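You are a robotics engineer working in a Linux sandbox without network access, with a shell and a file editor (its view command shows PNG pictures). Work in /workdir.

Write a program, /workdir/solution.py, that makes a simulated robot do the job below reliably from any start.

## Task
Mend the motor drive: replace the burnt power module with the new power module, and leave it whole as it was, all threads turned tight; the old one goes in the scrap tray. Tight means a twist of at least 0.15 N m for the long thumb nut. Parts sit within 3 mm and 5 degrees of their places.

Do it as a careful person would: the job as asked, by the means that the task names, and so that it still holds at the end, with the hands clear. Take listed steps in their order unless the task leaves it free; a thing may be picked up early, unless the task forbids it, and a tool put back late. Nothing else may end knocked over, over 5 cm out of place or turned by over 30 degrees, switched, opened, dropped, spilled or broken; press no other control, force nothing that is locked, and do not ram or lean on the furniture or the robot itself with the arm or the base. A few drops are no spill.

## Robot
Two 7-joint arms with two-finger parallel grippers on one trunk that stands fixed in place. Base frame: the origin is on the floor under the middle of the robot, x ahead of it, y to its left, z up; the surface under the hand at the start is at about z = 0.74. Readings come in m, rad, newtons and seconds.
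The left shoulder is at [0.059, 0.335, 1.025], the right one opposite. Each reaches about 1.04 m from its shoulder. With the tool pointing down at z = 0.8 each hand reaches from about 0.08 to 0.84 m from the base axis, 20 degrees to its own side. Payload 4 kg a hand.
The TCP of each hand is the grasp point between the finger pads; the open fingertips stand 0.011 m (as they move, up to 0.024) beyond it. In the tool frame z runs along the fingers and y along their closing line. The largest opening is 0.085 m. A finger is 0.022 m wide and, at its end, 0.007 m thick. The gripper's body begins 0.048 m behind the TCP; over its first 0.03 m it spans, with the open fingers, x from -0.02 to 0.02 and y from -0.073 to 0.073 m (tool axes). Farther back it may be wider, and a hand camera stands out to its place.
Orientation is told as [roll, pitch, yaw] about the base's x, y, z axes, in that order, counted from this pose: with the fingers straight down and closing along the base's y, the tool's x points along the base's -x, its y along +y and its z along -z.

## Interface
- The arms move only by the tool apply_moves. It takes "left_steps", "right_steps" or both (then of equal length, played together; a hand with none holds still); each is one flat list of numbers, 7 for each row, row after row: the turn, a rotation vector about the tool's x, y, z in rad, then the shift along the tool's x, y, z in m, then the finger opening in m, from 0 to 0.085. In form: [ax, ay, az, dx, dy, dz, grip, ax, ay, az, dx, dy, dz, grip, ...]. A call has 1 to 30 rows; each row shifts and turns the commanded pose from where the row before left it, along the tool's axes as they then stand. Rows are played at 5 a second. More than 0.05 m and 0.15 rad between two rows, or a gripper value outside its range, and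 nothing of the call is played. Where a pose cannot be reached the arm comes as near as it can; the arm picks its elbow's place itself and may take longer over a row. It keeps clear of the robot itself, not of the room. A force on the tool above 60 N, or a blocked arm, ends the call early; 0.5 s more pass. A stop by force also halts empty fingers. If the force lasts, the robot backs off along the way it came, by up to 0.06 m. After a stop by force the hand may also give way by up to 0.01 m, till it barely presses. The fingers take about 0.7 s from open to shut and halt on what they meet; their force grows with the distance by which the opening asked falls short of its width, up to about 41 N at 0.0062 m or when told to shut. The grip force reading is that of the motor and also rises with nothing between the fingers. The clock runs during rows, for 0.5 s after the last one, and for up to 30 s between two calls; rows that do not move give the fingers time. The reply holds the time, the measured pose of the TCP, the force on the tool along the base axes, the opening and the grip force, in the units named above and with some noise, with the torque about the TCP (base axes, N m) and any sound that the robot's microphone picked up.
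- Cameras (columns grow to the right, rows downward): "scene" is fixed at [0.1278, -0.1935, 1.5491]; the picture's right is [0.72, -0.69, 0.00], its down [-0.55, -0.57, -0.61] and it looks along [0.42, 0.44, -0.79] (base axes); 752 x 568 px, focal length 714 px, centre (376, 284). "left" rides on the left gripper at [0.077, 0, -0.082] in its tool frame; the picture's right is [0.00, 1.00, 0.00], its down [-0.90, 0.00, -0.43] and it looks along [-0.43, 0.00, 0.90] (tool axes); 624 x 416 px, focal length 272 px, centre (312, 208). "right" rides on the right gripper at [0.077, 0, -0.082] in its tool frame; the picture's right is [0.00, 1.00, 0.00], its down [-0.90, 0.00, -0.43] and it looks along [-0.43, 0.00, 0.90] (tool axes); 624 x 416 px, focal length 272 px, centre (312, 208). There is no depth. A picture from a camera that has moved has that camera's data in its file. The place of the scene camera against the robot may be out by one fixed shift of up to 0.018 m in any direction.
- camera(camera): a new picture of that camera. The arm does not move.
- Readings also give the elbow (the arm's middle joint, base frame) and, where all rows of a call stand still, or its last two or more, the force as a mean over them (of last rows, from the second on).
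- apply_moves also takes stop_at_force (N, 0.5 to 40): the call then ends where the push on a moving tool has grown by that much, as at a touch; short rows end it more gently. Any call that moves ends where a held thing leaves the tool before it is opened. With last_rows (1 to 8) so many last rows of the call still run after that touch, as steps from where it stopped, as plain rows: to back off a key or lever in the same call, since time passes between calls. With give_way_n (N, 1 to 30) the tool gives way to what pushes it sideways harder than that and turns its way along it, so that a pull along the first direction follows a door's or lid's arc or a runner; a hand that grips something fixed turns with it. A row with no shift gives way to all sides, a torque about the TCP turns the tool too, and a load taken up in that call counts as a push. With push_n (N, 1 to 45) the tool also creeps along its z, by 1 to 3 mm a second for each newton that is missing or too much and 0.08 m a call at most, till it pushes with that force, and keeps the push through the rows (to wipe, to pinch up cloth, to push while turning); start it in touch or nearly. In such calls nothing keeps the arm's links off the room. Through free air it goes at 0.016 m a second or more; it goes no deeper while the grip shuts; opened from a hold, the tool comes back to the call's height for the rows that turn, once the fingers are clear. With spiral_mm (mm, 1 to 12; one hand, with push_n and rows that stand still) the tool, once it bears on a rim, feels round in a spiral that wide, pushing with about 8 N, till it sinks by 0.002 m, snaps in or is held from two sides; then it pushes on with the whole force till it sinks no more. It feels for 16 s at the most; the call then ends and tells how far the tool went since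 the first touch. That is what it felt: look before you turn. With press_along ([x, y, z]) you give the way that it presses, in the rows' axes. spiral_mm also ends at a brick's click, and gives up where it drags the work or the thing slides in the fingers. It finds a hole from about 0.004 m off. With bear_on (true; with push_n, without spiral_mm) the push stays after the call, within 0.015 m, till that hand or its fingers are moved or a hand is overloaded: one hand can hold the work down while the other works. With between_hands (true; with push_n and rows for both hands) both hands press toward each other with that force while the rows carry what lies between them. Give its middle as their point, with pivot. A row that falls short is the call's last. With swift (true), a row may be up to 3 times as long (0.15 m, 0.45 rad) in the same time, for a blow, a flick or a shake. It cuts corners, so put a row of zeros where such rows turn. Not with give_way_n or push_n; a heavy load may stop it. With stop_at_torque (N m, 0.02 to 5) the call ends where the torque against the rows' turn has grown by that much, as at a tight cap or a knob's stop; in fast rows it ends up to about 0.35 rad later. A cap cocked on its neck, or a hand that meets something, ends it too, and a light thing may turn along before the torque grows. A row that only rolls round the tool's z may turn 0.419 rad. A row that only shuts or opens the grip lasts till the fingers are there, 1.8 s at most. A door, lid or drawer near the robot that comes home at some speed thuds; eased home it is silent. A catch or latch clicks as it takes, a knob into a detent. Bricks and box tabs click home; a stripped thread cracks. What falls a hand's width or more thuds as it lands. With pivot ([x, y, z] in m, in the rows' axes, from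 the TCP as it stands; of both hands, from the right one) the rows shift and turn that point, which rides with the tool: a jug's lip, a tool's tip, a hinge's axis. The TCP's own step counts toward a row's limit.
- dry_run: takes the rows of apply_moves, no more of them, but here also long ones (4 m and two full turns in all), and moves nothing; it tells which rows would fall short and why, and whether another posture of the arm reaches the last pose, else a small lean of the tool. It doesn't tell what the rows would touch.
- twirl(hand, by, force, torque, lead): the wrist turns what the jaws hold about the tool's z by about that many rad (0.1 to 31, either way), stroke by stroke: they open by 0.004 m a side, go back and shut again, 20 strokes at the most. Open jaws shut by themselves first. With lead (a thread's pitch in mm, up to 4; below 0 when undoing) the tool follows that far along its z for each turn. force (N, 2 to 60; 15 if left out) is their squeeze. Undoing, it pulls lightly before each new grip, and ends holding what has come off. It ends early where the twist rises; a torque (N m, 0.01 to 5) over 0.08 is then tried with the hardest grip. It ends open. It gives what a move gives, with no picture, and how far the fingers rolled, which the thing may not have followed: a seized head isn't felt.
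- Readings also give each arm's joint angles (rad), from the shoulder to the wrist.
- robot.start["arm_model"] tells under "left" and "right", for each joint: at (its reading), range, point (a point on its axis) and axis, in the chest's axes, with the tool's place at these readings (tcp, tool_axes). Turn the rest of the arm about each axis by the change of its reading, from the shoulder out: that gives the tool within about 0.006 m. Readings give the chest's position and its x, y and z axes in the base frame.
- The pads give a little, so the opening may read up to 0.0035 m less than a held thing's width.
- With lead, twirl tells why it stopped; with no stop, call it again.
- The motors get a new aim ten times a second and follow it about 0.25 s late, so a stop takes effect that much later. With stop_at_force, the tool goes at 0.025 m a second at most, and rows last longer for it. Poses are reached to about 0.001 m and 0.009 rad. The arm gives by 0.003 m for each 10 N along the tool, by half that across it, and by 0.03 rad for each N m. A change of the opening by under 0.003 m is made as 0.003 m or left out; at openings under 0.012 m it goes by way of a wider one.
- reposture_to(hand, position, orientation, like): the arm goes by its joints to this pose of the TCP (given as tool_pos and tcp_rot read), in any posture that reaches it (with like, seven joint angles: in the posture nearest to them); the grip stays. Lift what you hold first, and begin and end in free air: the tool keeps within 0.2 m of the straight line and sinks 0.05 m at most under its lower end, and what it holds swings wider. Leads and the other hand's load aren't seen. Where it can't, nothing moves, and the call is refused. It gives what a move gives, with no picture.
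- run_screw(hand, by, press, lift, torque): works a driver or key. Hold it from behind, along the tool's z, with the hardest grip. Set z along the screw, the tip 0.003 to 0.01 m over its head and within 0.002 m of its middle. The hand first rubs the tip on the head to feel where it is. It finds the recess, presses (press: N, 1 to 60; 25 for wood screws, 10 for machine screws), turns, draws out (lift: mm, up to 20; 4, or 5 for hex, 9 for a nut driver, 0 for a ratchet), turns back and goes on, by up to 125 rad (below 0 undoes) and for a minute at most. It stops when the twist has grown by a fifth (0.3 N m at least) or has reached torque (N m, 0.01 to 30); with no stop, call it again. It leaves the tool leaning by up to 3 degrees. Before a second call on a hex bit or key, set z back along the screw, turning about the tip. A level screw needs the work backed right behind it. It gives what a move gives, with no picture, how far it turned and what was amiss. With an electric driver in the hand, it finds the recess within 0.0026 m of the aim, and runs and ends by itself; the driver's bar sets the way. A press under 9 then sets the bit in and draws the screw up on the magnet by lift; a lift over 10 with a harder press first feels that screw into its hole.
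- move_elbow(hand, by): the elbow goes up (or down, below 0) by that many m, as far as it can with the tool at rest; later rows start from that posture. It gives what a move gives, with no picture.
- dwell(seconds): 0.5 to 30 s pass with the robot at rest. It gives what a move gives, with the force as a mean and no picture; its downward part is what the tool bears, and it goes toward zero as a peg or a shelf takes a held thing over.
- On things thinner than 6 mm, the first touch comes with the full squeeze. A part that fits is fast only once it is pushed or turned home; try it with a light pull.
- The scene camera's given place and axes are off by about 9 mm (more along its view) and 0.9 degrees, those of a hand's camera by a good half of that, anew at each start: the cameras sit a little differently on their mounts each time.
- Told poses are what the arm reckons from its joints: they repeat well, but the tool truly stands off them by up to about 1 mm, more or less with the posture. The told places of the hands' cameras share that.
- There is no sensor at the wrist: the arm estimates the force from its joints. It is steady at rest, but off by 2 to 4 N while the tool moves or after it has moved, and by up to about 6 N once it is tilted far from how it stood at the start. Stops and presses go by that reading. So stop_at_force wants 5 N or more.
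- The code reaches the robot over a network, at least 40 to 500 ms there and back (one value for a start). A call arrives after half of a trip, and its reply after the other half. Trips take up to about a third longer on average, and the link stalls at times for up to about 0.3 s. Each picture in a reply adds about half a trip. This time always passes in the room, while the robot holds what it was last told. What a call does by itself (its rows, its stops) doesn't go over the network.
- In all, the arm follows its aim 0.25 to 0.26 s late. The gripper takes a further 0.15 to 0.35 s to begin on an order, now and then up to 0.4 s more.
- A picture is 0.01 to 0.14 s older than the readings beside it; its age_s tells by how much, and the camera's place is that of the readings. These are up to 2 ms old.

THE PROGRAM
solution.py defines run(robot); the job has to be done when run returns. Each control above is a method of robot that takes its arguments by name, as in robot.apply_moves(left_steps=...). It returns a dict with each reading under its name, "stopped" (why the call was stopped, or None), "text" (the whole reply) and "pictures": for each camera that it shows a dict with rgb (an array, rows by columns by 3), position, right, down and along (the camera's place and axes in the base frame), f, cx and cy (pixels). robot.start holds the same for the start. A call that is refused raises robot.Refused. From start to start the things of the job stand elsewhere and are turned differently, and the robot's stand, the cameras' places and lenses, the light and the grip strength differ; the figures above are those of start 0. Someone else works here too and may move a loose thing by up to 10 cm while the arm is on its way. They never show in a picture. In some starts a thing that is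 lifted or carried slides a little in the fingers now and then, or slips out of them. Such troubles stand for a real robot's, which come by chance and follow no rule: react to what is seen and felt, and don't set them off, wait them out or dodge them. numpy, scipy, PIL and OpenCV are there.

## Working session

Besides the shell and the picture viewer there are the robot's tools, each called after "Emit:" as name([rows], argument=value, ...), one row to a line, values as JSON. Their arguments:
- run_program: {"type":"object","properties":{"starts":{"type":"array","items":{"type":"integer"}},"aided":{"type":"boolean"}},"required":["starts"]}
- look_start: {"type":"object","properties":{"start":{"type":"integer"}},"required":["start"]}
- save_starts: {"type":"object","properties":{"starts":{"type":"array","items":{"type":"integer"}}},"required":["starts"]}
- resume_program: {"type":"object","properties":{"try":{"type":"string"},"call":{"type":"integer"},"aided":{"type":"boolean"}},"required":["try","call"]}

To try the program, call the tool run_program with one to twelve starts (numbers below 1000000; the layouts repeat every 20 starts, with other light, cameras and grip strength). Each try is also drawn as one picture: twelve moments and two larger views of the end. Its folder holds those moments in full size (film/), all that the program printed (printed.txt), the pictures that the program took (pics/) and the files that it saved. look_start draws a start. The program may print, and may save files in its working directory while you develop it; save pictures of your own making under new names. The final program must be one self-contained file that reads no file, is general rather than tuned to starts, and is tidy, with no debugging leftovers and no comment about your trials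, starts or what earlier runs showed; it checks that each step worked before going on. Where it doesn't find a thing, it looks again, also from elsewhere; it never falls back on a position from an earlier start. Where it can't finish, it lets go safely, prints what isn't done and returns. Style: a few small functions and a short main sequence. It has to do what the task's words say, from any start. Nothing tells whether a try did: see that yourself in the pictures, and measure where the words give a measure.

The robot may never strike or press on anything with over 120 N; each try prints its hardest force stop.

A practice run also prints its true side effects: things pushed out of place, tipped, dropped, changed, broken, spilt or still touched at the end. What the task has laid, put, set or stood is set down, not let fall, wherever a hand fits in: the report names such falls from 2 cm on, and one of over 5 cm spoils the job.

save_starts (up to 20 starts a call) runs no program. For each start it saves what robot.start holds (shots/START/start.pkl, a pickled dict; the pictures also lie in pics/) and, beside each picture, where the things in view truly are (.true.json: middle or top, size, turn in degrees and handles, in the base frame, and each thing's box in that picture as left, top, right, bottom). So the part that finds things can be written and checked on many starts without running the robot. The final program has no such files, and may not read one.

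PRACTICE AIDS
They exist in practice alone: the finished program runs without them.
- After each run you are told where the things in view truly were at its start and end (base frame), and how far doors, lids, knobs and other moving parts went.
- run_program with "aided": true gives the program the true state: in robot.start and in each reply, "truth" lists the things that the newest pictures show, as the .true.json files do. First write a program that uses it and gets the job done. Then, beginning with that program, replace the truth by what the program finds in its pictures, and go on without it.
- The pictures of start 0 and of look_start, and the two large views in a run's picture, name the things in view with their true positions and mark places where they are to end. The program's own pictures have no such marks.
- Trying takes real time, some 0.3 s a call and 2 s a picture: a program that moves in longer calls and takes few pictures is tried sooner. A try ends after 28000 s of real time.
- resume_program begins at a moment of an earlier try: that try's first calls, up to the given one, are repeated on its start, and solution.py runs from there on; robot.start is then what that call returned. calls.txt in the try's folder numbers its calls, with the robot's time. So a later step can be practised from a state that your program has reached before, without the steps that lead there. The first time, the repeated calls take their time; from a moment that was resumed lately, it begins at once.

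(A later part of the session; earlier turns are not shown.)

```bash
cd /workdir && sed -n 1,420p solution.py
```

```text
"""Replace the burnt power module of the motor drive with the new one.

Things are found by their colours, then placed exactly by fitting models of their edges to the
pictures of the hand cameras. Poses are 4 x 4 matrices in metres; shapes are given in millimetres.
A thing's frame lies in the middle of its foot. A hand's frame lies in its TCP, with z up the
fingers, y along their closing line and the camera towards -x.
"""
import re
from contextlib import suppress
from itertools import product

import cv2
import numpy as np
from numpy.linalg import inv, norm
from scipy.ndimage import distance_transform_edt
from scipy.spatial.distance import cdist
from scipy.spatial.transform import Rotation

MM = 0.001
BENCH = 0.74
NEAREST, FARTHEST, EASY_STRETCH = 0.27, 0.72, 0.7
TRAVEL_HEIGHT, CLOSE_HEIGHT, LOOKOUT_HEIGHT = 0.87, 0.89, 1.0
CLEARANCE = 0.016
THREAD_PITCH_MM = 0.8
LEAD = THREAD_PITCH_MM * MM / (2 * np.pi)
TIGHT_TWIST, FIRM_TWIST = 0.24, 0.34
UPRIGHT = np.radians(8)
MOST_LEAN = np.radians(60)
GOOD_SCORE, FAIR_SCORE = 0.35, 0.25
MOST_STEPS = 40


class Failure(Exception):
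    """The job cannot be finished."""


class Mishap(Failure):
    """A step went wrong and may be tried again."""


# ---------------------------------------------------------------- geometry

def pose(shift=(0, 0, 0), turn=(0, 0, 0)):
    T = np.eye(4)
    T[:3, :3], T[:3, 3] = Rotation.from_rotvec(turn).as_matrix(), shift
    return T


def level(point, yaw=0.0):
    return pose(point, (0, 0, yaw))


def spin(angle):
    return pose(turn=(0, 0, angle))


def pitch(angle):
    return pose(turn=(0, angle, 0))


def backed(hand, by):
    return hand @ pose((0, 0, by))


def raised(T, by):
    return pose((0, 0, by)) @ T


def mapped(T, points):
    return np.asarray(points) @ T[:3, :3].T + T[:3, 3]


def turn_of(T):
    return Rotation.from_matrix(T[:3, :3]).as_rotvec()


def heading(T):
    return np.arctan2(-T[0, 1], T[1, 1])


def tilt(T):
    return np.arccos(np.clip(T[2, 2], -1, 1))


def upright(T):
    return level(T[:3, 3], heading(T))


def distance(A, B):
    return norm(A[:3, 3] - B[:3, 3])


def wrap(angle):
    return (angle + np.pi) % (2 * np.pi) - np.pi


def unit(v):
    return v / (norm(v, axis=-1, keepdims=True) + 1e-12)


class Prism:
    """A convex solid. Each row of edges is a point, a direction and the two faces' normals."""

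    def __init__(self, outline, low, high):
        outline = np.array(outline, float) * MM
        rings = [np.c_[outline, np.full(len(outline), z * MM)] for z in (low, high)]
        sides = unit(np.cross(np.roll(rings[0], -1, 0) - rings[0], (0, 0, 1)))
        self.corners = np.vstack(rings)
        self.normals = np.vstack([sides, (0, 0, -1), (0, 0, 1)])
        self.offsets = (self.corners @ self.normals.T).max(0)
        lines = [(*self.corners[i::len(outline)], sides[i - 1], sides[i]) for i in range(len(outline))]
        lines += [(ring[i - 1], ring[i], sides[i - 1], cap)
                  for ring, cap in zip(rings, self.normals[-2:]) for i in range(len(outline))]
        self.edges = np.array([(point, unit(b - a), *faces) for a, b, *faces in lines for point
                               in np.linspace(a, b, 2 * round(norm(b - a) / (3 * MM)) + 1)[1::2]])

    def blocks(self, eye, points):
        """Which of the points it hides from the eye."""
        rate = (points - eye) @ self.normals.T + 1e-12
        crossing = (self.offsets - 0.2 * MM - self.normals @ eye) / rate
        enter, leave = np.where(rate < 0, crossing, 0).max(1), np.where(rate > 0, crossing, 1).min(1)
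        return enter < np.minimum(leave, 1)


def box(length, width, low, high, x=0, y=0):
    corners = np.array([(1, 1), (-1, 1), (-1, -1), (1, -1)]) * (length, width) / 2
    return Prism(corners + (x, y), low, high)


def rod(diameter, low, high, x=0, y=0):
    angles = np.linspace(0, 2 * np.pi, max(8, round(diameter * 1.5)), endpoint=False)
    return Prism(np.c_[np.cos(angles), np.sin(angles)] * diameter / 2 + (x, y), low, high)


def blank(prism, below=1000):
    """The solid without its edges below this height, for where these do not show in pictures."""
    prism.edges = prism.edges[prism.edges[:, 0, 2] > below * MM]
    return prism


def finger_length(opening):
    """How far the fingertips stand beyond the TCP."""
    return 0.0243 - 2.5 * (opening - 0.011) ** 2


def hand_shape(opening):
    half, tip = opening / 2 / MM, -finger_length(opening) / MM
    return [box(50, 150, 62, 110)] + [part for side in (1, -1) for part in (
        box(23, 9, tip - 1, tip + 40, y=side * (half + 3.5)),
        box(26, 12, tip + 10, tip + 45, y=side * (half + 10)),
        box(38, 44, tip + 40, tip + 80, y=side * (half + 22)))]


def points_of(bodies):
    """Points along all the edges of these (shape, pose) pairs."""
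    return np.vstack([mapped(T, prism.edges[:, 0]) for shape, T in bodies for prism in shape])


def inside(points, bodies, depth=0.0):
    """Which of the points lie this deep in one of the bodies."""
    return np.any([(mapped(inv(T), points) @ prism.normals.T < prism.offsets - depth).all(1)
                   for shape, T in bodies for prism in shape], 0)


BOARD = [box(159, 95, 2, 12), box(152, 88, 12, 13.4), box(54, 34, 13.4, 18.8), box(51, 31, 18.8, 18.9),
         *[rod(8.5, 13.4, 26.6, x, 35) for x in (-66, -53, 53, 66)],
         *[box(21.6, 9.6, 13.4, 24.6, x, -37) for x in (-61, 61)],
         *[part for x in (-44, 44) for part in (rod(9, 13.4, 29.2, x), rod(4.8, 29.2, 47, x))]]
MODULE = [box(57.5, 36.3, 5, 17.8), Prism([(28.9, 18.3), (19.8, 18.3), (28.9, 9.2)], 17.8, 17.9),
          Prism([(24.5, 6.5), (17, 14), (-24.5, 14), (-24.5, -14), (24.5, -14)], 0, 5)]
COOLER = [box(112, 44, 0, 4.7), *[rod(6.3, 4.7, 4.8, x) for x in (-44, 44)], blank(box(53.5, 43, 4.7, 27)),
          *[blank(box(53.5, 0.1, 4.7, 27.2, y=y), below=5) for y in (-22, 22)]]
NUT = [rod(10.5, 0, 22.5), rod(25.2, 22.5, 33.8), rod(5.3, 33.8, 33.9)]
TRAY = [blank(box(106, 126, 0, 4)), *[box(0.1, 116, 25.5, 25.6, x=x) for x in (-55.3, 55.3)],
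        *[box(96, 0.1, 25.5, 25.6, y=y) for y in (-65.3, 65.3)]]
WRIST_AND_CAMERA = [rod(100, 62, 300), box(70, 70, 60, 125, x=-80)]

SOCKET = pose((0, 0, 14.7 * MM))
COOLER_SEAT = pose((0, 0, 33.6 * MM))
STUDS = [pose((x * MM, 0, 38.8 * MM)) for x in (-44, 44)]
THREAD_LENGTH = 4.8 * MM
TRAY_FLOOR = pose((0, 0, 4 * MM))
FLOORS = BENCH + np.array([0, 16, 37, 60]) * MM


# ---------------------------------------------------------------- vision

def colour_masks(rgb):
    """Sorts the pixels by their colour against that of the blue bench."""
    levels = np.log(cv2.blur(rgb, (3, 3)) + 8)
    r, g, b = levels.transpose(2, 0, 1)
    bluish = (b - r > 0.2) & (b - r < 0.8) & (b > g) & (g > r) & (b >= min(4.3, np.median(b)))
    r, g, b = (levels - np.median(levels[bluish] if bluish.any() else levels[0], 0)).transpose(2, 0, 1)
    warm, green = r - b, g - (r + b) / 2
    return dict(bench=(abs(warm) < 0.2) & (abs(green) < 0.05) & (g > -0.9) & (g < 0.4),
                dark=g < -1.1, red=r - g > 0.7, green=(green > 0.15) & (g > r),
                blue=(b > -1) & ((warm < -0.25) | (warm < 0.25) & (green < -0.05)),
                brown=(r - g > np.maximum(0.15, 0.36 + 0.15 * g)) & (r - g < 1) & (g - b > 0.1),
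                black=(abs(r - g - 0.2) < 0.2) & (abs(g - b - 0.1) < 0.3) & (g < -0.5))


def hull(pixels):
    return cv2.convexHull(np.float32(pixels))[:, 0]


def centroid(polygon):
    moments = cv2.moments(polygon)
    return np.array([moments["m10"], moments["m01"]]) / (moments["m00"] + 1e-9)


def overlap(one, other):
    common = cv2.intersectConvexConvex(one, other)[0]
    return common / (cv2.contourArea(one) + cv2.contourArea(other) - common)


class View:
    """A picture from a hand's camera; mount is the correction to the camera's told pose."""

    def __init__(self, picture, hand, mount):
        self.rgb = picture["rgb"].astype(np.float32)
        self.focal, self.centre = picture["f"], np.array([picture["cx"], picture["cy"]]) - 0.5
        self.told, self.hand, self.mount = camera_pose(picture), hand, mount
        self.masks = colour_masks(self.rgb)
        self.slopes = np.gradient(cv2.GaussianBlur(self.rgb, (0, 0), 0.8), axis=(1, 0))

    @property
    def camera(self):
        return self.told @ self.mount

    def pixels(self, points, nudge=np.eye(4)):
        local = mapped(inv(self.camera @ nudge), points)
        return self.centre + self.focal * local[..., :2] / np.maximum(local[..., 2:], 0.01)

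    def point_at(self, pixel, height):
        ray = self.camera[:3, :3] @ np.r_[pixel - self.centre, self.focal]
        return self.camera[:3, 3] + ray * (height - self.camera[2, 3]) / min(ray[2], -1)

    def sample(self, image, points):
        """The image's values where the points show; 0 outside the picture."""
        pixels = np.float32(self.pixels(points)).reshape(len(points), -1, 2)
        return cv2.remap(np.float32(image), pixels, None, cv2.INTER_LINEAR).reshape(points.shape[:-1])

    def silhouette(self, bodies):
        mask = np.zeros(self.rgb.shape[:2], np.uint8)
        for shape, T in bodies:
            for prism in shape:
                cv2.fillConvexPoly(mask, np.int32(hull(self.pixels(mapped(T, prism.corners))).round()), 1)
        return mask > 0

    def hidden(self, points, bodies):
        pixels = self.pixels(points)
        hidden = ((pixels < 2) | (pixels > np.array(self.rgb.shape[1::-1]) - 3)).any(1)
        for shape, T in [*bodies, self.hand]:
            eye, local = mapped(inv(T), self.camera[:3, 3]), mapped(inv(T), points)
            hidden |= np.any([prism.blocks(eye, local) for prism in shape], 0)
        return hidden

    def edges(self, bodies, others):
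        """Points on the bodies' visible edges, and the edges' normals in the picture."""
        pairs = []
        for shape, T in bodies:
            edges = np.vstack([prism.edges for prism in shape])
            sight = mapped(inv(T), self.camera[:3, 3]) - edges[:, 0]
            facing = (np.einsum("ij,ikj->ik", sight, edges[:, 2:]) > 0).sum(1)
            sharp = (edges[:, 2] * edges[:, 3]).sum(1) < 0.5
            edges = edges[(facing == 1) | (facing == 2) & sharp]
            pairs.append(mapped(T, [edges[:, 0], edges[:, 0] + MM * edges[:, 1]]))
        pairs = np.hstack(pairs)
        points, ahead = pairs[:, ~self.hidden(pairs[0], [*bodies, *others])]
        return points, unit(self.pixels(ahead) - self.pixels(points))[:, ::-1] * (1, -1)

    def matches(self, pixels, normals, blur):
        """How far along each normal the picture has an edge, and how sure that is (0 to 1)."""
        steps = np.arange(-3 * blur - 1, 3 * blur + 1.1, 0.5)
        grid = np.float32(pixels[:, None] + steps[:, None] * normals[:, None])
        gx, gy = (cv2.remap(slope, grid, None, cv2.INTER_CUBIC) for slope in self.slopes)
        nx, ny = normals.T[:, :, None, None]
        across, along = norm(gx * nx + gy * ny, axis=2), norm(gx * ny - gy * nx, axis=2)
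        before, here, after = across[:, :-2], across[:, 1:-1], across[:, 2:]
        strength = (here - along[:, 1:-1] - 2).clip(0) * (here > before) * (here >= after)
        offsets = steps[1:-1] + ((after - before) / (2 * here - before - after + 1e-6)).clip(-1, 1) / 4
        weights = strength / (strength + 8) * np.exp(-0.5 * (offsets / blur) ** 2)
        total = weights.sum(1)
        return (weights * offsets).sum(1) / (total + 1e-9), total / (total + 0.3)


def camera_pose(picture):
    axes = np.transpose([picture["right"], picture["down"], picture["along"]])
    return pose(picture["position"], Rotation.from_matrix(axes).as_rotvec())


def fit(bodies, views, spread, others=(), axes=np.eye(4), blur=6.0, slack=(0,) * 6):
    """The motion that lays the bodies' edges on those in the views, and the share that then match.

    spread tells how far they may shift along and turn about the axes; slack tells the same for
    the camera's mount, which is corrected in place.
    """
    frame = pose(points_of(bodies).mean(0), turn_of(axes))
    scale, x, support = np.r_[spread, slack], np.zeros(12), 0.0
    seen = [(view, *view.edges(bodies, others)) for view in views]

    def motion(x):
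        return frame @ pose(x[:3] * scale[:3], x[3:6] * scale[3:6]) @ inv(frame)

    def nudge(x):
        return pose(x[6:9] * scale[6:9], x[9:] * scale[9:])

    for width in np.geomspace(blur, 0.7, 14):
        A, b, sure = np.eye(12), -x, []
        for view, points, normals in (entry for entry in seen if len(entry[1])):
            pixels = view.pixels(mapped(motion(x), points), nudge(x))
            offsets, weights = view.matches(pixels, normals, width)
            J = np.zeros((12, len(points)))
            for i in np.flatnonzero(scale):
                y = x + 0.01 * np.eye(12)[i]
                J[i] = 100 * ((view.pixels(mapped(motion(y), points), nudge(y)) - pixels) * normals).sum(1)
            A, b = A + (J * weights) @ J.T / width ** 2, b + J @ (weights * offsets) / width ** 2
            sure += list(weights)
        x = x + np.linalg.solve(A, b) * (1.5 if width > 1 else 1)
        support = sum(sure) / (len(sure) + 10)
    views[0].mount[:] = views[0].mount @ nudge(x)
    return motion(x), support


def shares(views, body, *colours):
    """How much of the body shows each of these colours."""
    areas = [(view, view.silhouette([body]) & ~view.silhouette([view.hand])) for view in views]
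    size = sum(area.sum() for _, area in areas) + 50
    return [sum(view.masks[colour][area].sum() for view, area in areas) / size for colour in colours]


def blobs(view, colour, known):
    """Outlines of patches of this colour, and of things that have some, beside the known bodies."""
    covered, own = view.silhouette([view.hand, *known]), view.masks[colour]
    for mask in (own, own & view.masks["dark"], ~view.masks["bench"]):
        mask = cv2.morphologyEx(np.uint8(mask & ~covered), cv2.MORPH_OPEN, np.ones((2, 2)))
        mask = cv2.morphologyEx(mask, cv2.MORPH_CLOSE, np.ones((5, 5)))
        count, labels, stats, _ = cv2.connectedComponentsWithStats(mask)
        for label in range(1, count):
            if stats[label, cv2.CC_STAT_AREA] > 100 and own[labels == label].mean() > 0.1:
                yield hull(np.argwhere(labels == label)[:, ::-1])


def pose_in_blob(view, corners, attitude, floor, blob):
    """Stands the corners on the floor so that they show in the blob; gives the overlap and pose."""
    points = mapped(attitude, corners)
    shift = np.array([0, 0, floor - points[:, 2].min()])
    middle = points.mean(0) + shift
    aim = view.point_at(centroid(blob), middle[2])
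    shift += aim - middle
    shift += aim - view.point_at(centroid(hull(view.pixels(points + shift))), middle[2])
    return overlap(hull(view.pixels(points + shift)), blob), pose(shift) @ attitude


# ---------------------------------------------------------------- what stands where

# How far a fit may shift and turn a thing, along and about the axes of its carrier.
RESTING = (0.005, 0.005, 0, 0, 0, 0.05)
ASKEW = (0.005, 0.005, 0.005, 0.1, 0.1, 0.1)
IN_HAND = (0.003, 0.001, 0.005, 0, 0, 0.01)
MOUNT_SLACK = (0.004, 0.004, 0.004, 0.008, 0.008, 0.008)

QUARTER_TURNS = [spin(k * np.pi / 2) for k in range(4)]
TILTS = [np.eye(4), *[turn @ pitch(0.45) @ inv(turn) for turn in QUARTER_TURNS]]
GRID_STEP = 0.01
GRID = np.stack(np.mgrid[0.1:0.85:GRID_STEP, -0.45:0.45:GRID_STEP, BENCH:BENCH + 1], -1)[:, :, 0]


class Thing:
    """Its pose is kept relative to its carrier: a hand, another thing, or None for the bench."""

    rests, middle = [np.eye(4)], 0.0

    def __init__(self, name, shape, colour, carrier=None, seat=None):
        self.name, self.shape, self.colour = name, shape, colour
        self.carrier, self.local, self.lost = carrier, seat, carrier is None
        self.corners = np.vstack([np.zeros(3), *[prism.corners for prism in shape]])
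        self.radius = norm(self.corners[:, :2], axis=1).max()

    @property
    def pose(self):
        return self.carrier.pose @ self.local if self.carrier else self.local

    @property
    def known(self):
        return not self.lost and not getattr(self.carrier, "lost", False)

    def put(self, T, carrier):
        self.local = inv(carrier.pose) @ T if carrier else T
        self.carrier, self.lost = carrier, False

    def lose(self, why):
        self.put(self.pose, None)
        self.lost = True
        return Mishap(f"the {self.name} {why}")

    def lowest(self, T):
        return mapped(T, self.corners)[:, 2].min()

    def centre(self, T):
        return mapped(T, (0, 0, self.middle))


class Part(Thing):
    """A thing to be handled.

    core is the solid that the fingers may grip and middle the height at which they do, entry is
    how deep it sinks into its place on the drive, and rests are its other ways to lie, in degrees.
    """

    def __init__(self, name, shape, colour, core, middle, entry, rests, carrier=None, seat=None):
        super().__init__(name, shape, colour, carrier, seat)
        self.core, self.middle, self.entry = core, middle, entry
        self.rests = [pose(turn=np.radians([*turn, 0])) for turn in [(0, 0), *rests]]

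    def width(self, grasp):
        return np.ptp(self.core.corners @ grasp[:3, 1])

    def frames(self):
        """Frames in its middle, as upright as can be, with y along a line that the fingers may close on."""
```

```bash
cd /workdir && sed -n 420,800p solution.py
```

```text
        """Frames in its middle, as upright as can be, with y along a line that the fingers may close on."""
        x, y, z = self.pose[:3, :3].T
        lines = [y, x, z]
        if self.shape is NUT:
            flat = unit(np.cross(z, (0, 0, 1)) + 1e-6 * y)
            lines = [z, *Rotation.from_rotvec(np.outer(np.radians(range(0, 180, 30)), z)).apply(flat)]
        return [level(self.centre(self.pose), np.arctan2(-a, b)) @ pose(turn=(np.arcsin(c), 0, 0))
                for a, b, c in [*lines, *np.negative(lines)] if abs(c) < 0.6]

    def righting(self, frame):
        """The pitch of this frame that turns it towards upright, camera up; None if there is none."""
        forward, sideways, up = (inv(frame) @ self.pose)[:3, 2]
        if abs(sideways) < 0.5 and forward < np.sin(UPRIGHT):
            return np.arctan2(-forward, up) if up > 0 else np.pi / 2

    def grasp(self, frame, lean=0.0):
        """The pose, in its own frame, of a hand that grips its core, clear of its foot and of the floor."""
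        hand = inv(self.pose) @ frame @ pitch(lean)
        across = mapped(inv(hand), self.core.corners)[:, 1]
        width = np.ptp(across)
        hand = hand @ pose((0, across.min() + width / 2, finger_length(width) - 7.5 * MM))
        fingers, body = points_of([(hand_shape(width + 6 * MM), hand)]), [(self.shape, np.eye(4))]
        lift = next((z * MM for z in range(16) if not inside(fingers + (0, 0, (z - 3) * MM), body).any()), 0)
        gap = mapped(self.pose, fingers + (0, 0, lift))[:, 2].min() - self.lowest(self.pose)
        return inv(self.pose) @ raised(self.pose @ raised(hand, lift), max(0, 1.5 * MM - gap))


def ranked(entries):
    return sorted(entries, key=lambda entry: -entry[0])


def best_of(fits):
    return max(fits, key=lambda entry: entry[0], default=(0.0, None))


def distinct(poses, corners, most=14):
    """The first few of the poses that put the corners in different places."""
    kept = []
    for T in poses:
        if len(kept) < most and all(cdist(mapped(T, corners), mapped(U, corners)).min(1).max() > 4 * MM for U in kept):
            kept.append(T)
    return kept


def has_room(hand, opening, bodies):
    """Whether a hand at this pose keeps clear of the bodies."""
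    gripper = [(hand_shape(opening), hand)]
    return not (inside(points_of(bodies), [*gripper, (WRIST_AND_CAMERA, hand)]).any()
                or inside(points_of(gripper), bodies).any())


def corner_contrast(view, T):
    """How much the module's white corner outshines the face beside it."""
    corner = np.array([(27, 16, 18), (25, 16.5, 18), (27, 14, 18)]) * MM
    beside = np.array([(26, 6, 18), (21, 11, 18), (16, 16.5, 18)]) * MM
    return np.subtract(*view.sample(view.rgb[..., 0], mapped(T, [corner, beside])).mean(1))


class Scene:
    def __init__(self):
        faces = [(180, 0), (90, 0), (-90, 0), (0, 90), (0, -90)]
        self.drive = drive = Thing("motor drive", BOARD, "green")
        self.tray = Thing("scrap tray", TRAY, "red")
        module = dict(core=box(57.5, 36.3, 0, 17.8), middle=0.0114, entry=0.005, rests=faces)
        cooler = dict(core=box(53.5, 44, 0, 27), middle=0.012, entry=0.015, rests=faces[1:3])
        nut = dict(core=rod(25.2, 0, 33.8), middle=0.0281, entry=0.005, rests=[(0, 73), (0, 90), (0, 180)])
        self.new = Part("new power module", MODULE, "blue", **module)
        self.burnt = Part("burnt power module", MODULE, "brown", **module, carrier=drive, seat=SOCKET)
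        self.cooler = Part("cooler", COOLER, "black", **cooler, carrier=drive, seat=COOLER_SEAT)
        self.nuts = [Part("thumb nut", NUT, "red", **nut, carrier=drive, seat=stud) for stud in STUDS]
        self.parts = [self.new, self.burnt, self.cooler, *self.nuts]
        self.things = [drive, self.tray, *self.parts]
        self.bare, self.tight = np.zeros(GRID.shape[:2], bool), False

    def around(self, thing):
        """The bodies of the other things whose places are known, but for those that it carries."""
        return [(other.shape, other.pose) for other in self.things
                if other.known and thing not in (other, other.carrier)]

    def riders(self, thing, T):
        return [(other.shape, T @ other.local) for other in self.things if other.carrier is thing]

    def is_over(self, thing, point, margin):
        return thing.known and (abs(mapped(inv(thing.pose), point)) < thing.corners.max(0) + margin)[:2].all()

    def examine(self, thing, T, views, spread, blur):
        """Fits the thing, starting from pose T; gives a score (about 0.6 if right) and the pose."""
        axes = thing.carrier.pose if thing.carrier else np.eye(4)
        motion, support = fit([(thing.shape, T)], views, spread, self.around(thing) + self.riders(thing, T), axes, blur)
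        bare = shares(views, (thing.shape, motion @ T), *{"bench", "green"} - {thing.colour})
        return support * (1 - sum(bare) ** 2), motion @ T

    def identify(self, thing, T, views, spread, blur):
        """The same, where the thing also has to be told from others by its colour and place."""
        score, T = self.examine(thing, T, views, spread, blur)
        taken = any(shape is thing.shape and norm(thing.centre(T) - thing.centre(place)) < 0.015
                    for shape, place in self.around(thing))
        points = points_of([(thing.shape, T)])
        sunk = np.mean(inside(points, self.around(thing), 3 * MM) | (points[:, 2] < BENCH - 3 * MM))
        coloured = shares(views, (thing.shape, T), thing.colour)[0]
        return score * min(1, coloured / 0.2) * (not taken) / (1 + 10 * sunk), T

    def refit(self, thing, view, spread):
        """Updates the pose of a thing, and tells whether it is about where it was."""
        fits = [self.examine(thing, thing.pose, [view], spread, blur) for blur in (2, 6)]
        if distance(fits[1][1], thing.pose) > 2 * MM:
            fits.append(self.examine(thing, fits[1][1], [view], spread, 6))
        score, T = best_of(fits)
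        seen = score > (FAIR_SCORE if distance(T, thing.pose) < 3 * MM else GOOD_SCORE)
        if seen:
            thing.put(T, thing.carrier)
        return seen

    def follow(self, thing, view):
        """The same for a thing that is not in the hand; it is a mishap if the thing has gone."""
        if not self.refit(thing, view, RESTING):
            raise thing.lose("is not where it was")
        if thing is self.new and not thing.carrier and tilt(thing.pose) < UPRIGHT:
            if corner_contrast(view, thing.pose @ spin(np.pi)) > corner_contrast(view, thing.pose) + 30:
                thing.local = thing.local @ spin(np.pi)
                raise Mishap(f"the {thing.name} lies the other way round")

    def seat_score(self, part, seat, views):
        """How well the views agree with the part sitting in this place on the drive."""
        score, T = self.identify(part, self.drive.pose @ seat, views, RESTING, 2)
        return score * (distance(T, self.drive.pose @ seat) < 3 * MM)

    def seats(self, part):
        places = [(MODULE, SOCKET), (COOLER, COOLER_SEAT),
                  *[(NUT, raised(stud, rise)) for stud in STUDS for rise in np.linspace(0, THREAD_LENGTH, 3)]]
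        return [seat for shape, seat in places if shape is part.shape and self.drive.known]

    def guesses(self, thing, views, spread):
        """Rough poses of the thing, on the bench or askew on something, that explain blobs in the views."""
        def agreement(T):
            return sum(max([0, *[overlap(hull(view.pixels(mapped(T, corners))), blob) for blob in patches]])
                       for view, patches in seen)

        alike = [(other.shape, other.pose) for other in self.things if other.known and other.colour == thing.colour]
        seen = [(view, list(blobs(view, thing.colour, alike))) for view in views]
        corners = np.vstack([thing.corners, *[points_of([body])[::9] for body in self.riders(thing, np.eye(4))]])
        tilts, floors = (TILTS, FLOORS) if spread is ASKEW else (TILTS[:1], FLOORS[:1])
        found = []
        for view, patches in seen:
            for blob, floor in product(patches, floors):
                point = view.point_at(centroid(blob), floor + 0.01)
                near = norm((point - view.hand[1][:3, 3])[:2]) < 0.25
                if near and (spread is ASKEW or not self.is_over(self.drive, point, -0.01)):
                    tries = [pose_in_blob(view, corners, spin(yaw) @ lean @ rest, floor, blob)
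                             for lean, rest, yaw in product(tilts, thing.rests, np.radians(range(0, 360, 15)))]
                    found += [(agreement(T), T) for share, T in ranked(tries)[:30] if share > 0.5]
        return distinct([T for _, T in ranked(found)], thing.corners)

    def vary(self, thing, T, views, spread, turns):
        """The best fit after one of these turns about the thing's centre."""
        about = pose(thing.centre(T))
        return best_of(self.identify(thing, about @ turn @ inv(about) @ T, views, spread, 6) for turn in turns)

    def matches(self, thing, views):
        """Scores and poses for the thing at rest on the bench and, held to be less likely, lying askew."""
        fits = [self.identify(thing, T, views, RESTING, 10) for T in self.guesses(thing, views, RESTING)]
        if fits:
            yield self.vary(thing, best_of(fits)[1], views, RESTING, QUARTER_TURNS)
        if isinstance(thing, Part) and len(views) > 1:
            fits += [self.identify(thing, T, views, ASKEW, 10) for T in self.guesses(thing, views, ASKEW)]
            for score, T in ranked(fits)[:2]:
                for turns in (TILTS, QUARTER_TURNS, TILTS):
                    score, T = self.vary(thing, T, views, ASKEW, turns)
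                yield 0.9 * score, T

    def search(self, thing, views):
        """Looks for a lost thing all over the views, and tells whether it was found."""
        score, T = best_of(self.matches(thing, views))
        seated, seat = best_of((self.seat_score(thing, seat, views), seat) for seat in self.seats(thing))
        if seated > max(GOOD_SCORE, score - 0.05):
            thing.put(self.drive.pose @ seat, self.drive)
        elif score > GOOD_SCORE:
            if thing is self.cooler and T[:3, 0] @ thing.pose[:3, 0] < 0:  # its two ends look alike
                T = T @ spin(np.pi)
            scrapped = thing is self.burnt and self.is_over(self.tray, thing.centre(T), -0.02)
            thing.put(T, self.tray if scrapped else None)
        return thing.known

    def free_spots(self, part, handy):
        """Places with bare bench round them, best first: roomy, handy and near the drive."""
        free = np.uint8(self.bare)
        for body in self.around(part):
            cells = (points_of([body])[:, :2] - GRID[0, 0, :2]) / GRID_STEP
            cv2.fillConvexPoly(free, np.int32(hull(cells[:, ::-1]).round()), 0)
        room = distance_transform_edt(np.pad(free, 1))[1:-1, 1:-1] * GRID_STEP - part.radius
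        merit = np.minimum(room, 0.06) + 0.02 * handy - 0.03 * norm(GRID - self.drive.pose[:3, 3], axis=2)
        roomy = (room > 0.015) & (GRID[..., 0] > 0.28)
        return GRID[roomy][np.argsort(-merit[roomy])][::5]

    def skyline(self, part, goal):
        """The height of the tallest thing beside the part's way to the goal."""
        points = points_of(self.around(part))
        way = np.linspace(part.pose[:2, 3], goal[:2, 3], 30)
        return points[cdist(points[:, :2], way).min(1) < part.radius + 0.02, 2].max(initial=BENCH)


# ---------------------------------------------------------------- the arms

class Arm:
    def __init__(self, robot, side):
        self.robot, self.side, self.sign = robot, side, 1 if side == "left" else -1
        self.shoulder = np.array([0.06, 0.335 * self.sign])
        self.opening, self.load, self.mount = 0.085, None, np.eye(4)
        self.note(robot.start)
        self.lens = inv(self.pose) @ camera_pose(robot.start["pictures"][side])

    def note(self, reply):
        """Takes in the readings, and notices if what the hand held is gone."""
        turn = Rotation.from_euler("xyz", reply[f"{self.side}_tcp_rot"]).as_rotvec()
        self.pose = pose(reply[f"{self.side}_tool_pos"], turn)
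        self.width, self.wrist = reply[f"{self.side}_width"], reply[f"{self.side}_joint angles"][6]
        if self.load and (self.width < 0.008 or "left the tool" in (reply["stopped"] or "")):
            part, self.load = self.load, None
            raise part.lose("slipped out of the fingers")
        return reply

    def view(self):
        picture = self.robot.camera(camera=self.side)["pictures"][self.side]
        self.pose = camera_pose(picture) @ inv(self.lens)
        return View(picture, (hand_shape(self.width), self.pose), self.mount)

    def span(self, point):
        return norm(point[..., :2] - self.shoulder, axis=-1)

    def stretch(self, point):
        """0 if the point lies in the middle of the arm's reach, 1 if at its inner or outer end."""
        return abs(2 * self.span(point) - NEAREST - FARTHEST) / (FARTHEST - NEAREST)

    def bearing(self, point):
        return np.arctan2(*(point[:2] - self.shoulder)[::-1])

    def wrist_at(self, T):
        """The last joint's angle at this pose; 0, mid range, with the camera on the far side."""
        return wrap(np.pi - self.sign * (heading(T) - self.bearing(T[:3, 3])))

    def strain(self, T):
        """How hard this pose is to reach; above 1, too hard."""
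        return max(abs(self.wrist_at(T)) / 2.6, self.stretch(mapped(T, (0, 0, 0.31)))) ** 2

    def place_over(self, point, height, lean=0.0):
        """The nearest place over the point that the hand reaches with ease at this height and lean."""
        span = np.clip(self.span(point), NEAREST, FARTHEST - 0.03 - 0.3 * (height - TRAVEL_HEIGHT + lean))
        return np.r_[self.shoulder + span * unit(point[:2] - self.shoulder), height]

    def path(self, goal, step):
        """Poses on the straight way to the goal, turning the way round that the wrist allows."""
        swing = wrap(heading(goal) - heading(self.pose))
        if abs(swing) > 0.1:
            wanted = (self.sign * (self.wrist - self.wrist_at(goal))
                      + self.bearing(goal[:3, 3]) - self.bearing(self.pose[:3, 3]))
            swing = wanted + wrap(swing - wanted)
        shift, attitude = goal[:3, 3] - self.pose[:3, 3], pose(turn=turn_of(self.pose))
        lean = turn_of(inv(level(shift, swing) @ attitude) @ goal)
        count = int(max(norm(shift) / step, (abs(swing) + norm(lean)) / 0.14)) + 1
        return [level(self.pose[:3, 3] + shift * t, swing * t) @ attitude @ pose(turn=lean * t)
                for t in np.linspace(0, 1, count + 1)]

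    def play(self, steps, **options):
        """Plays these motions of the hand's frame, and tells whether something stopped them."""
        rows = [[*turn_of(step) * (-1, 1, -1), *step[:3, 3] * (-1, 1, -1), self.opening] for step in steps]
        for first in range(0, len(rows), 30):
            flat = np.ravel(rows[first:first + 30]).tolist()
            reply = self.note(self.robot.apply_moves(**{f"{self.side}_steps": flat}, **options))
            if "out of reach" in reply["text"]:
                raise Mishap(f"the {self.side} arm fell short")
            if reply["stopped"]:
                return True
        return False

    def touches(self, goal, step=0.002, force=5):
        """Moves gently towards the goal, and tells whether it met something."""
        path = self.path(goal, step)
        return self.play([inv(a) @ b for a, b in zip(path, path[1:])], stop_at_force=force)

    def move(self, goal):
        path = self.path(goal, 0.02 if self.load else 0.04)
        if self.play([inv(a) @ b for a, b in zip(path, path[1:])] + [np.eye(4)]):
            raise Mishap(f"the {self.side} arm was stopped")

    def rise(self, height):
        if self.pose[2, 3] < height - 2 * MM:
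            self.move(raised(self.pose, height - self.pose[2, 3]))

    def travel(self, goal, height=TRAVEL_HEIGHT):
        """Goes to a pose over the goal, with the hand upright and this high at least on the way."""
        self.rise(height)
        goal = raised(goal, max(0, height - goal[2, 3]))
        if tilt(self.pose) > UPRIGHT:
            self.move(upright(self.pose))
        if tilt(goal) > UPRIGHT:
            self.move(upright(goal))
        self.move(goal)

    def jaws(self, opening):
        self.opening = min(opening, 0.085)
        self.play([np.eye(4)])

    def release(self):
        self.load = None
        if self.opening == 0:
            self.jaws(self.width + CLEARANCE)

    def twirl(self, by, force, torque):
        """Turns a nut; gives the angle that the fingers rolled, and why they stopped."""
        lead = THREAD_PITCH_MM * np.sign(by)
        reply = self.note(self.robot.twirl(hand=self.side, by=by, force=force, torque=torque, lead=lead))
        self.opening = 0 if reply[f"{self.side}_gripper_force"] > 5 else self.width
        rolled = re.search(r"rolled: (-?[\d.]+)", reply["text"])
        return float(rolled[1]) if rolled else 0.0, reply["stopped"] or ""

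    def roll(self, by, **options):
        """Turns the hand clockwise, and gives the twist against that."""
        row = [0, 0, by, 0, 0, 0, self.opening]
        reply = self.note(self.robot.apply_moves(**{f"{self.side}_steps": row}, **options))
        return reply[f"{self.side}_torque"][2]

    def wring(self):
        """Turns the nut between the open fingers for one stroke or till it is firm; gives the most twist felt.

        A light push keeps the drive from turning along. The readings scatter, so they are taken in threes.
        """
        opening, idle = self.opening, np.mean([self.roll(-0.07) for _ in range(8)])
        self.jaws(0)
        twists, most = [0, 0], 0
        while len(twists) < 22 and most < FIRM_TWIST:
            twists.append(self.roll(0.07, push_n=8) - idle)
            most = max(most, np.mean(twists[-3:]))
        self.jaws(opening)
        return most

    def park(self):
        """Takes the hand clear of the work, with the arm in its plain posture."""
        clear = self.place_over(self.pose[:3, 3], TRAVEL_HEIGHT + 0.05)
        if self.pose[2, 3] < clear[2]:
            self.travel(level(clear, heading(self.pose)))
        place = np.array([0.42, 0.48 * self.sign, 1.0])
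        yaw = self.bearing(place) + np.pi
        try:
            self.note(self.robot.reposture_to(hand=self.side, position=place.tolist(), orientation=[0, 0, wrap(yaw)],
                                              like=[-0.38, 0.3, 0, 1.6, 0, 1.25, 0]))
        except self.robot.Refused:
            self.travel(level(place, yaw))


# ---------------------------------------------------------------- handling

LOOKOUTS = np.array([*product((0.5, 0.35, 0.65), (-0.12, 0.12)), *product((0.5, 0.35), (-0.33, 0.33))])


class Worker:
    """Works with one arm at a time; the other one is parked."""

    def __init__(self, robot):
        self.scene = Scene()
        self.arms = [Arm(robot, side) for side in ("right", "left")]
        self.arm, self.tried = self.arms[0], []

    def switch(self, arm):
        if arm is not self.arm and not self.arm.load:
            self.arm.park()
            self.arm = arm

    def choose_arm(self, point):
        if self.arm.stretch(point) > EASY_STRETCH:
            self.switch(min(self.arms, key=lambda arm: arm.stretch(point)))

    # ------------------------------------------------------------ looking

    def look(self):
        view = self.arm.view()
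        self.scene.bare |= view.sample(view.masks["bench"], GRID) > 0.5
        return view

    def look_over(self, point, turn=0.0, height=TRAVEL_HEIGHT, lean=0.0):
        place = self.arm.place_over(point, height, lean)
        self.arm.travel(level(place, self.arm.bearing(place) + np.pi + turn) @ pitch(lean))
```

```bash
cd /workdir && sed -n 800,1179p solution.py; cp solution.py tmp/solution_028.py; md5sum solution.py
```

```text
        self.arm.travel(level(place, self.arm.bearing(place) + np.pi + turn) @ pitch(lean))
        return self.look()

    def look_round(self, point, height):
        self.choose_arm(point)
        return [self.look_over(point, turn, height) for turn in (-1.8, 0, 1.8)]

    def find(self, thing):
        """Looks for a lost thing, first where it last was, then all over the bench."""
        lookouts = [(point, LOOKOUT_HEIGHT) for point in LOOKOUTS]
        if thing.local is not None:
            lookouts.insert(0, (thing.pose[:3, 3], CLOSE_HEIGHT))
        for point, height in lookouts:
            if self.scene.search(thing, self.look_round(point, height)):
                thing.lost = distance(thing.pose, self.arm.pose) > 0.16
                if thing.known or self.scene.search(thing, self.look_round(thing.pose[:3, 3], CLOSE_HEIGHT)):
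                    return
        raise Failure(f"the {thing.name} is nowhere to be seen")

    def calibrate(self, arm):
        """Learns how the hand's camera sits on its mount, from several views of the whole drive."""
        scene, drive = self.scene, self.scene.drive
        self.switch(arm)
        views = [self.look_over(drive.pose[:3, 3], turn, lean=lean)
                 for turn, lean in ((-2, 0), (0, 0.3), (0, 0), (2, 0))]
        arm.mount[:] = np.eye(4)
        for blur in (12, 6, 4):
            whole = [(drive.shape, drive.pose), *scene.riders(drive, drive.pose)]
            motion, _ = fit(whole, views, RESTING, blur=blur, slack=MOUNT_SLACK)
            drive.put(scene.vary(drive, motion @ drive.pose, views, RESTING, QUARTER_TURNS)[1], None)
        if sum(scene.refit(drive, view, RESTING) for view in views) < 2:
            raise drive.lose("is not where it was")
        self.look_over(drive.pose[:3, 3], height=LOOKOUT_HEIGHT)

    def survey(self):
        """Finds the drive, in single views as these do not yet agree, and calibrates both cameras on it."""
        for arm in self.arms:
            arm.park()
        for point in LOOKOUTS:
            with suppress(Mishap):
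                if any(self.scene.search(self.scene.drive, [view]) for view in self.look_round(point, LOOKOUT_HEIGHT)):
                    for arm in sorted(self.arms, key=lambda arm: arm is not self.arm):
                        self.calibrate(arm)
                    return
        raise Failure("the motor drive is nowhere to be seen")

    def follow(self, part):
        """Takes a new look at a part that is not in the hand."""
        self.scene.follow(part.carrier or part, self.look())

    def verify(self, part):
        """Makes sure that a part which was let go is where it should be."""
        scene, view = self.scene, self.look()
        if part.carrier is not scene.drive:
            return scene.follow(part, view)
        scene.follow(scene.drive, view)
        if scene.seat_score(part, part.local, [view]) < GOOD_SCORE:
            raise part.lose("does not sit in its place")

    # ------------------------------------------------------------ picking and placing

    def approach(self, part, grasp):
        """Lowers the open fingers round the part, watching it all the way."""
        arm = self.arm
        arm.rise(TRAVEL_HEIGHT)
        arm.jaws(part.width(grasp) + CLEARANCE)
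        arm.travel(backed(part.pose @ grasp, 0.035))
        self.follow(part)
        arm.move(backed(part.pose @ grasp, 0.035))
        self.follow(part)
        if arm.touches(part.pose @ grasp, step=0.005, force=8):
            raise (part.carrier or part).lose("was met too early")
        self.follow(part)
        if distance(arm.pose, part.pose @ grasp) > 4 * MM:
            raise Mishap(f"the {part.name} has moved")
        arm.move(part.pose @ grasp)

    def pick(self, part, grasp):
        arm = self.arm
        self.tried.append(part.pose @ grasp)
        if part.shape is NUT and part.carrier:
            self.unscrew(part)
            part.put(arm.pose @ inv(grasp), None)
        else:
            self.approach(part, grasp)
            arm.jaws(0)
        if abs(arm.width - part.width(grasp)) > 6 * MM:
            raise part.lose("was missed")
        part.put(part.pose, arm)
        arm.load, self.tried = part, []

    def carry(self, part, goal):
        """Takes the held part over its goal, no higher than the things on its way call for."""
        arm, hand = self.arm, goal @ inv(part.local)
        floor = max(self.scene.skyline(part, goal), part.lowest(goal) + part.entry)
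        height = floor + 0.012 + arm.pose[2, 3] - part.lowest(part.pose)
        if max(tilt(hand), tilt(arm.pose)) > UPRIGHT:
            height = max(height, floor + 0.07)
        arm.rise(height)
        self.scene.refit(part, self.look(), IN_HAND)
        arm.travel(goal @ inv(part.local), height)

    def line_up(self, part, target, seat, height):
        """Holds the part this high over its seat, as seen in the pictures."""
        tolerance = 0.4 * MM if target is self.scene.drive else 3 * MM
        for _ in range(4):
            view = self.look()
            self.scene.refit(part, view, IN_HAND)
            if target:
                self.scene.follow(target, view)
            wanted = raised(placed(target, seat), height)
            shift, turn = wanted[:3, 3] - part.pose[:3, 3], turn_of(inv(wanted) @ part.pose)
            if abs(shift[2]) < 2 * MM and norm(shift[:2]) < tolerance and norm(turn) < 0.015:
                return
            self.arm.move(wanted @ inv(part.local))

    def lower(self, part, target, seat, nudge):
        """Lowers the held part till it bears on something, and tells whether that is its seat.

        The nudge goes along the camera's line of sight, where the pictures tell least.
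        """
        arm, height = self.arm, part.entry + 0.007
        lowest, highest = (-2.3 * MM, 2.3 * MM) if target is self.scene.drive else (-40 * MM, 15 * MM)
        self.line_up(part, target, seat, height)
        if nudge:
            arm.move(arm.pose @ pose((nudge, 0, 0)))
        touched = arm.touches(raised(arm.pose, lowest - 5 * MM - height))
        self.scene.refit(part, self.look(), IN_HAND)
        if touched and lowest < part.pose[2, 3] - placed(target, seat)[2, 3] < highest:
            return True
        arm.move(raised(arm.pose, height))
        return False

    def place(self, part, target, seat):
        """Sets the held part on its seat, given in the target's frame, and lets go."""
        arm = self.arm
        self.carry(part, placed(target, seat))
        if not any(self.lower(part, target, seat, nudge * MM) for nudge in (0, 1, -1, 0)):
            self.scene.bare &= norm(GRID - part.pose[:3, 3], axis=2) > part.radius + 0.02
            if part is self.scene.new:
                part.local = part.local @ spin(np.pi)
            raise Mishap(f"the {part.name} does not go into its place")
        goal = placed(target, seat)
        if target is not self.scene.drive:
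            goal = pose((*part.pose[:2, 3], goal[2, 3]), turn_of(goal))
        part.put(goal, target)
        arm.release()
        arm.move(raised(arm.pose, 0.035))

    def can_hold(self, part, T, arm, grasp):
        """Whether the arm reaches the part at pose T with this grasp, has room, and has not failed there twice."""
        hand = T @ grasp
        failures = sum(distance(hand, old) < 3 * MM and abs(hand[:3, 1] @ old[:3, 1]) > 0.98 for old in self.tried)
        return (failures < 2 and arm.strain(hand) < 1
                and has_room(hand, part.width(grasp) + CLEARANCE, [(part.shape, T), *self.scene.around(part)]))

    def holds(self, part):
        """Each arm and grasp that can take the part, best first, with how it is to lie on the bench."""
        def effort(hold):
            arm, (grasp, _, cost) = hold
            return cost + arm.strain(part.pose @ grasp) + 0.5 * (arm is not self.arm) + 100 * part.width(grasp)

        grasps = []
        for frame in part.frames():
            turn, plain = part.righting(frame), part.grasp(frame)
            if turn is not None:
                grasp, attitude = part.grasp(frame, min(0, MOST_LEAN - turn)), pitch(turn) @ inv(frame) @ part.pose
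                grasps += [(backed(grasp, z * MM), attitude, z + 3 * tilt(frame) - 20) for z in (0, 4)]
            grasps += [(plain @ pose((x * MM, 0, z * MM)), as_it_lies(part), abs(x) + z + 3 * tilt(frame))
                       for x, z in product((0, -7, 7), (0, 4, 8))]
        for arm, (grasp, attitude, _) in sorted(product(self.arms, grasps), key=effort):
            if self.can_hold(part, part.pose, arm, grasp):
                yield arm, grasp, attitude

    def way_aside(self, part):
        """An arm, a grasp and a goal on the bench, with room there to stand the part up if need be."""
        spots = self.scene.free_spots(part, sum(arm.stretch(GRID) < EASY_STRETCH for arm in self.arms))
        held = (self.arm, inv(part.local), inv(upright(self.arm.pose)) @ part.pose)
        for arm, grasp, attitude in [held] if self.arm.load else self.holds(part):
            for spot in spots[:60]:
                there = level(spot, arm.bearing(spot) + arm.sign * np.pi / 2)
                goal = upright(there @ attitude) if tilt(attitude) < UPRIGHT else there @ attitude
                goal = raised(goal, BENCH - part.lowest(goal))
                leaning = raised(there, 0.02) @ pitch(MOST_LEAN - np.pi / 2)
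                if self.can_hold(part, goal, arm, grasp) and (
                        tilt(goal) < MOST_LEAN / 2 or has_room(leaning, 0.085, self.scene.around(part))):
                    return arm, grasp, goal
        raise Failure(f"there is no way to move the {part.name}")

    def set_aside(self, part):
        (arm, grasp, goal), standing = self.way_aside(part), tilt(part.pose) < UPRIGHT
        if not arm.load:
            self.switch(arm)
            self.pick(part, grasp)
        self.place(part, None, goal)
        if standing:
            self.verify(part)
        else:
            part.lost = True
            self.find(part)

    def install(self, part, target, seat, symmetry=1):
        """Puts a part in its place, or first on the bench if the hand cannot take it there as it lies."""
        def effort(option):
            arm, grasp, seat = option
            strains = [arm.strain(T @ grasp) for T in (part.pose, target.pose @ seat)]
            return max(strains) + 0.1 * sum(strains) + 0.3 * (arm is not self.arm) + 100 * part.width(grasp)

        seats = [seat @ spin(2 * np.pi * k / symmetry) for k in range(symmetry)]
        for arm, grasp, seat in sorted(product(self.arms, map(part.grasp, part.frames()), seats), key=effort):
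            if all(self.can_hold(part, T, arm, grasp) for T in (part.pose, target.pose @ seat)):
                self.switch(arm)
                self.pick(part, grasp)
                self.place(part, target, seat)
                return self.verify(part)
        self.set_aside(part)

    # ------------------------------------------------------------ threads

    def reach_for_nut(self, nut, height):
        """Puts the open fingers round a nut on its stud, the TCP this high over the bench."""
        point = np.r_[nut.pose[:2, 3], BENCH + height]
        if norm(self.arm.pose[:3, 3] - point) < 0.01:
            self.follow(nut)
            self.arm.move(level((*nut.pose[:2, 3], BENCH + height), heading(self.arm.pose)))
        else:
            hands = [level(point, heading(self.scene.drive.pose) + yaw) for yaw in (0, np.pi)]
            self.approach(nut, inv(nut.pose) @ min(hands, key=lambda hand: abs(self.arm.wrist_at(hand))))

    def turn_nut(self, nut, by, force, torque):
        """One spell of turning, with the fingers clear of the cooler's fins; tells why it ended."""
        self.reach_for_nut(nut, 0.087 + max(by, 0) * LEAD)
        rolled, stop = self.arm.twirl(by, force, torque)
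        rise = 0 if by > 0 and "torque" in stop else np.clip(rise_of(nut) - rolled * LEAD, 0, THREAD_LENGTH)
        nut.local = raised(nut.local, rise - rise_of(nut))
        return stop

    def unscrew(self, nut):
        if not any("come off" in self.turn_nut(nut, -16, 20, 0.6) for _ in range(6)):
            raise Failure("a thumb nut does not come off its stud")

    def run_down(self, nut):
        """Screws a nut down just to the cooler, which one tight nut alone would lever up."""
        self.choose_arm(nut.pose[:3, 3])
        for _ in range(5):
            if is_high(nut):
                self.turn_nut(nut, min(16, rise_of(nut) / LEAD), 15, 0.2)
        self.arm.move(raised(self.arm.pose, 0.035))
        self.verify(nut)

    def tighten(self, nut):
        """Turns a nut till it is firm, or takes it off again if it does not even get tight."""
        self.choose_arm(nut.pose[:3, 3])
        twists = []
        while len(twists) < 6:
            self.arm.rise(TRAVEL_HEIGHT)
            self.reach_for_nut(nut, 0.0905)
            twists.append(self.arm.wring())
            if twists[-1] >= FIRM_TWIST:
                return
            if len(twists) > 1 and max(twists[-2:]) < TIGHT_TWIST:
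                self.turn_nut(nut, 14, 15, 0.2)
        if twists[-1] < TIGHT_TWIST:
            self.set_aside(nut)
            raise Mishap("a thumb nut did not get tight")

    def finish(self):
        """Tightens the nuts, tries the first one again, and takes a last look at the whole."""
        scene = self.scene
        for nut in (*scene.nuts, scene.nuts[0]):
            self.tighten(nut)
        for part in (*scene.nuts, scene.cooler):
            self.look_over(part.pose[:3, 3])
            self.verify(part)
        scene.tight = True

    def recover(self):
        """Takes the hand up, finds what is lost, and sets down what the hand holds."""
        arm = self.arm
        if not arm.load:
            arm.release()
        arm.rise(TRAVEL_HEIGHT)
        for thing in self.scene.things:
            if thing.lost:
                self.find(thing)
        if arm.load:
            self.set_aside(arm.load)

    def withdraw(self):
        """Lowers what the hand still holds till it bears on something, lets go and parks the arm."""
        arm, part = self.arm, self.arm.load
        with suppress(Mishap, arm.robot.Refused):
            if part:
                arm.touches(raised(arm.pose, BENCH - part.lowest(part.pose) - 5 * MM), step=0.005)
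        with suppress(Mishap, arm.robot.Refused):
            arm.release()
            arm.park()


# ---------------------------------------------------------------- the job

def placed(target, seat):
    return target.pose @ seat if target else seat


def as_it_lies(part):
    """Its pose seen from the level frame from which it is best turned upright."""
    frame = min(part.frames(), key=lambda frame: (part.righting(frame) is None, tilt(frame) > UPRIGHT,
                                                  round(part.width(inv(part.pose) @ frame), 2)))
    return inv(upright(frame)) @ part.pose


def rise_of(nut):
    """How far a nut on its stud stands over its seat."""
    return nut.local[2, 3] - STUDS[0][2, 3]


def is_high(nut):
    return rise_of(nut) > 0.1 * MM


def next_step(worker):
    """Does the next thing that the job needs, going by where the parts are now."""
    scene, drive = worker.scene, worker.scene.drive
    fitted = [part for part in (*scene.nuts, scene.cooler) if part.carrier is drive]
    high = [nut for nut in scene.nuts if nut in fitted and is_high(nut)]
    loose = [nut for nut in scene.nuts if nut not in fitted]
    fallen = [part for part in scene.parts
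              if not part.carrier and (tilt(part.pose) > UPRIGHT or part.pose[2, 3] > BENCH + 3 * MM)]
    if fallen:
        worker.set_aside(max(fallen, key=lambda part: part.lowest(part.pose)))
    elif fitted and not (scene.new.carrier is drive and scene.cooler in fitted):
        worker.set_aside(fitted[0])
    elif scene.burnt.carrier is not scene.tray:
        worker.install(scene.burnt, scene.tray, TRAY_FLOOR, symmetry=4)
    elif scene.new.carrier is not drive:
        worker.install(scene.new, drive, SOCKET)
    elif scene.cooler not in fitted:
        worker.install(scene.cooler, drive, COOLER_SEAT)
    elif high:
        worker.run_down(high[0])
    elif loose:
        stud = max(STUDS, key=lambda stud: min(distance(stud, part.local) for part in fitted))
        worker.install(loose[0], drive, raised(stud, THREAD_LENGTH), symmetry=4)
    else:
        worker.finish()


def not_done(scene):
    aims = {"scrap the burnt module": scene.burnt.carrier is scene.tray,
            "put in the new module": scene.new.carrier is scene.drive,
            "put back the cooler and tighten its nuts": scene.tight}
    return [aim for aim, done in aims.items() if not done]


def work(worker):
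    troubled = True
    for _ in range(MOST_STEPS):
        try:
            if troubled:
                worker.recover()
            troubled = False
            next_step(worker)
        except Mishap as mishap:
            troubled = True
            print(f"Trying again: {mishap}.")
        if not not_done(worker.scene):
            return


def run(robot):
    worker = Worker(robot)
    try:
        worker.survey()
        work(worker)
    except (Failure, robot.Refused) as failure:
        print(f"Stopped: {failure}.")
    worker.withdraw()
    for aim in not_done(worker.scene):
        print(f"Not done: {aim}.")
4be60eeaa74998b6b3bbdc1481832fda  solution.py
```

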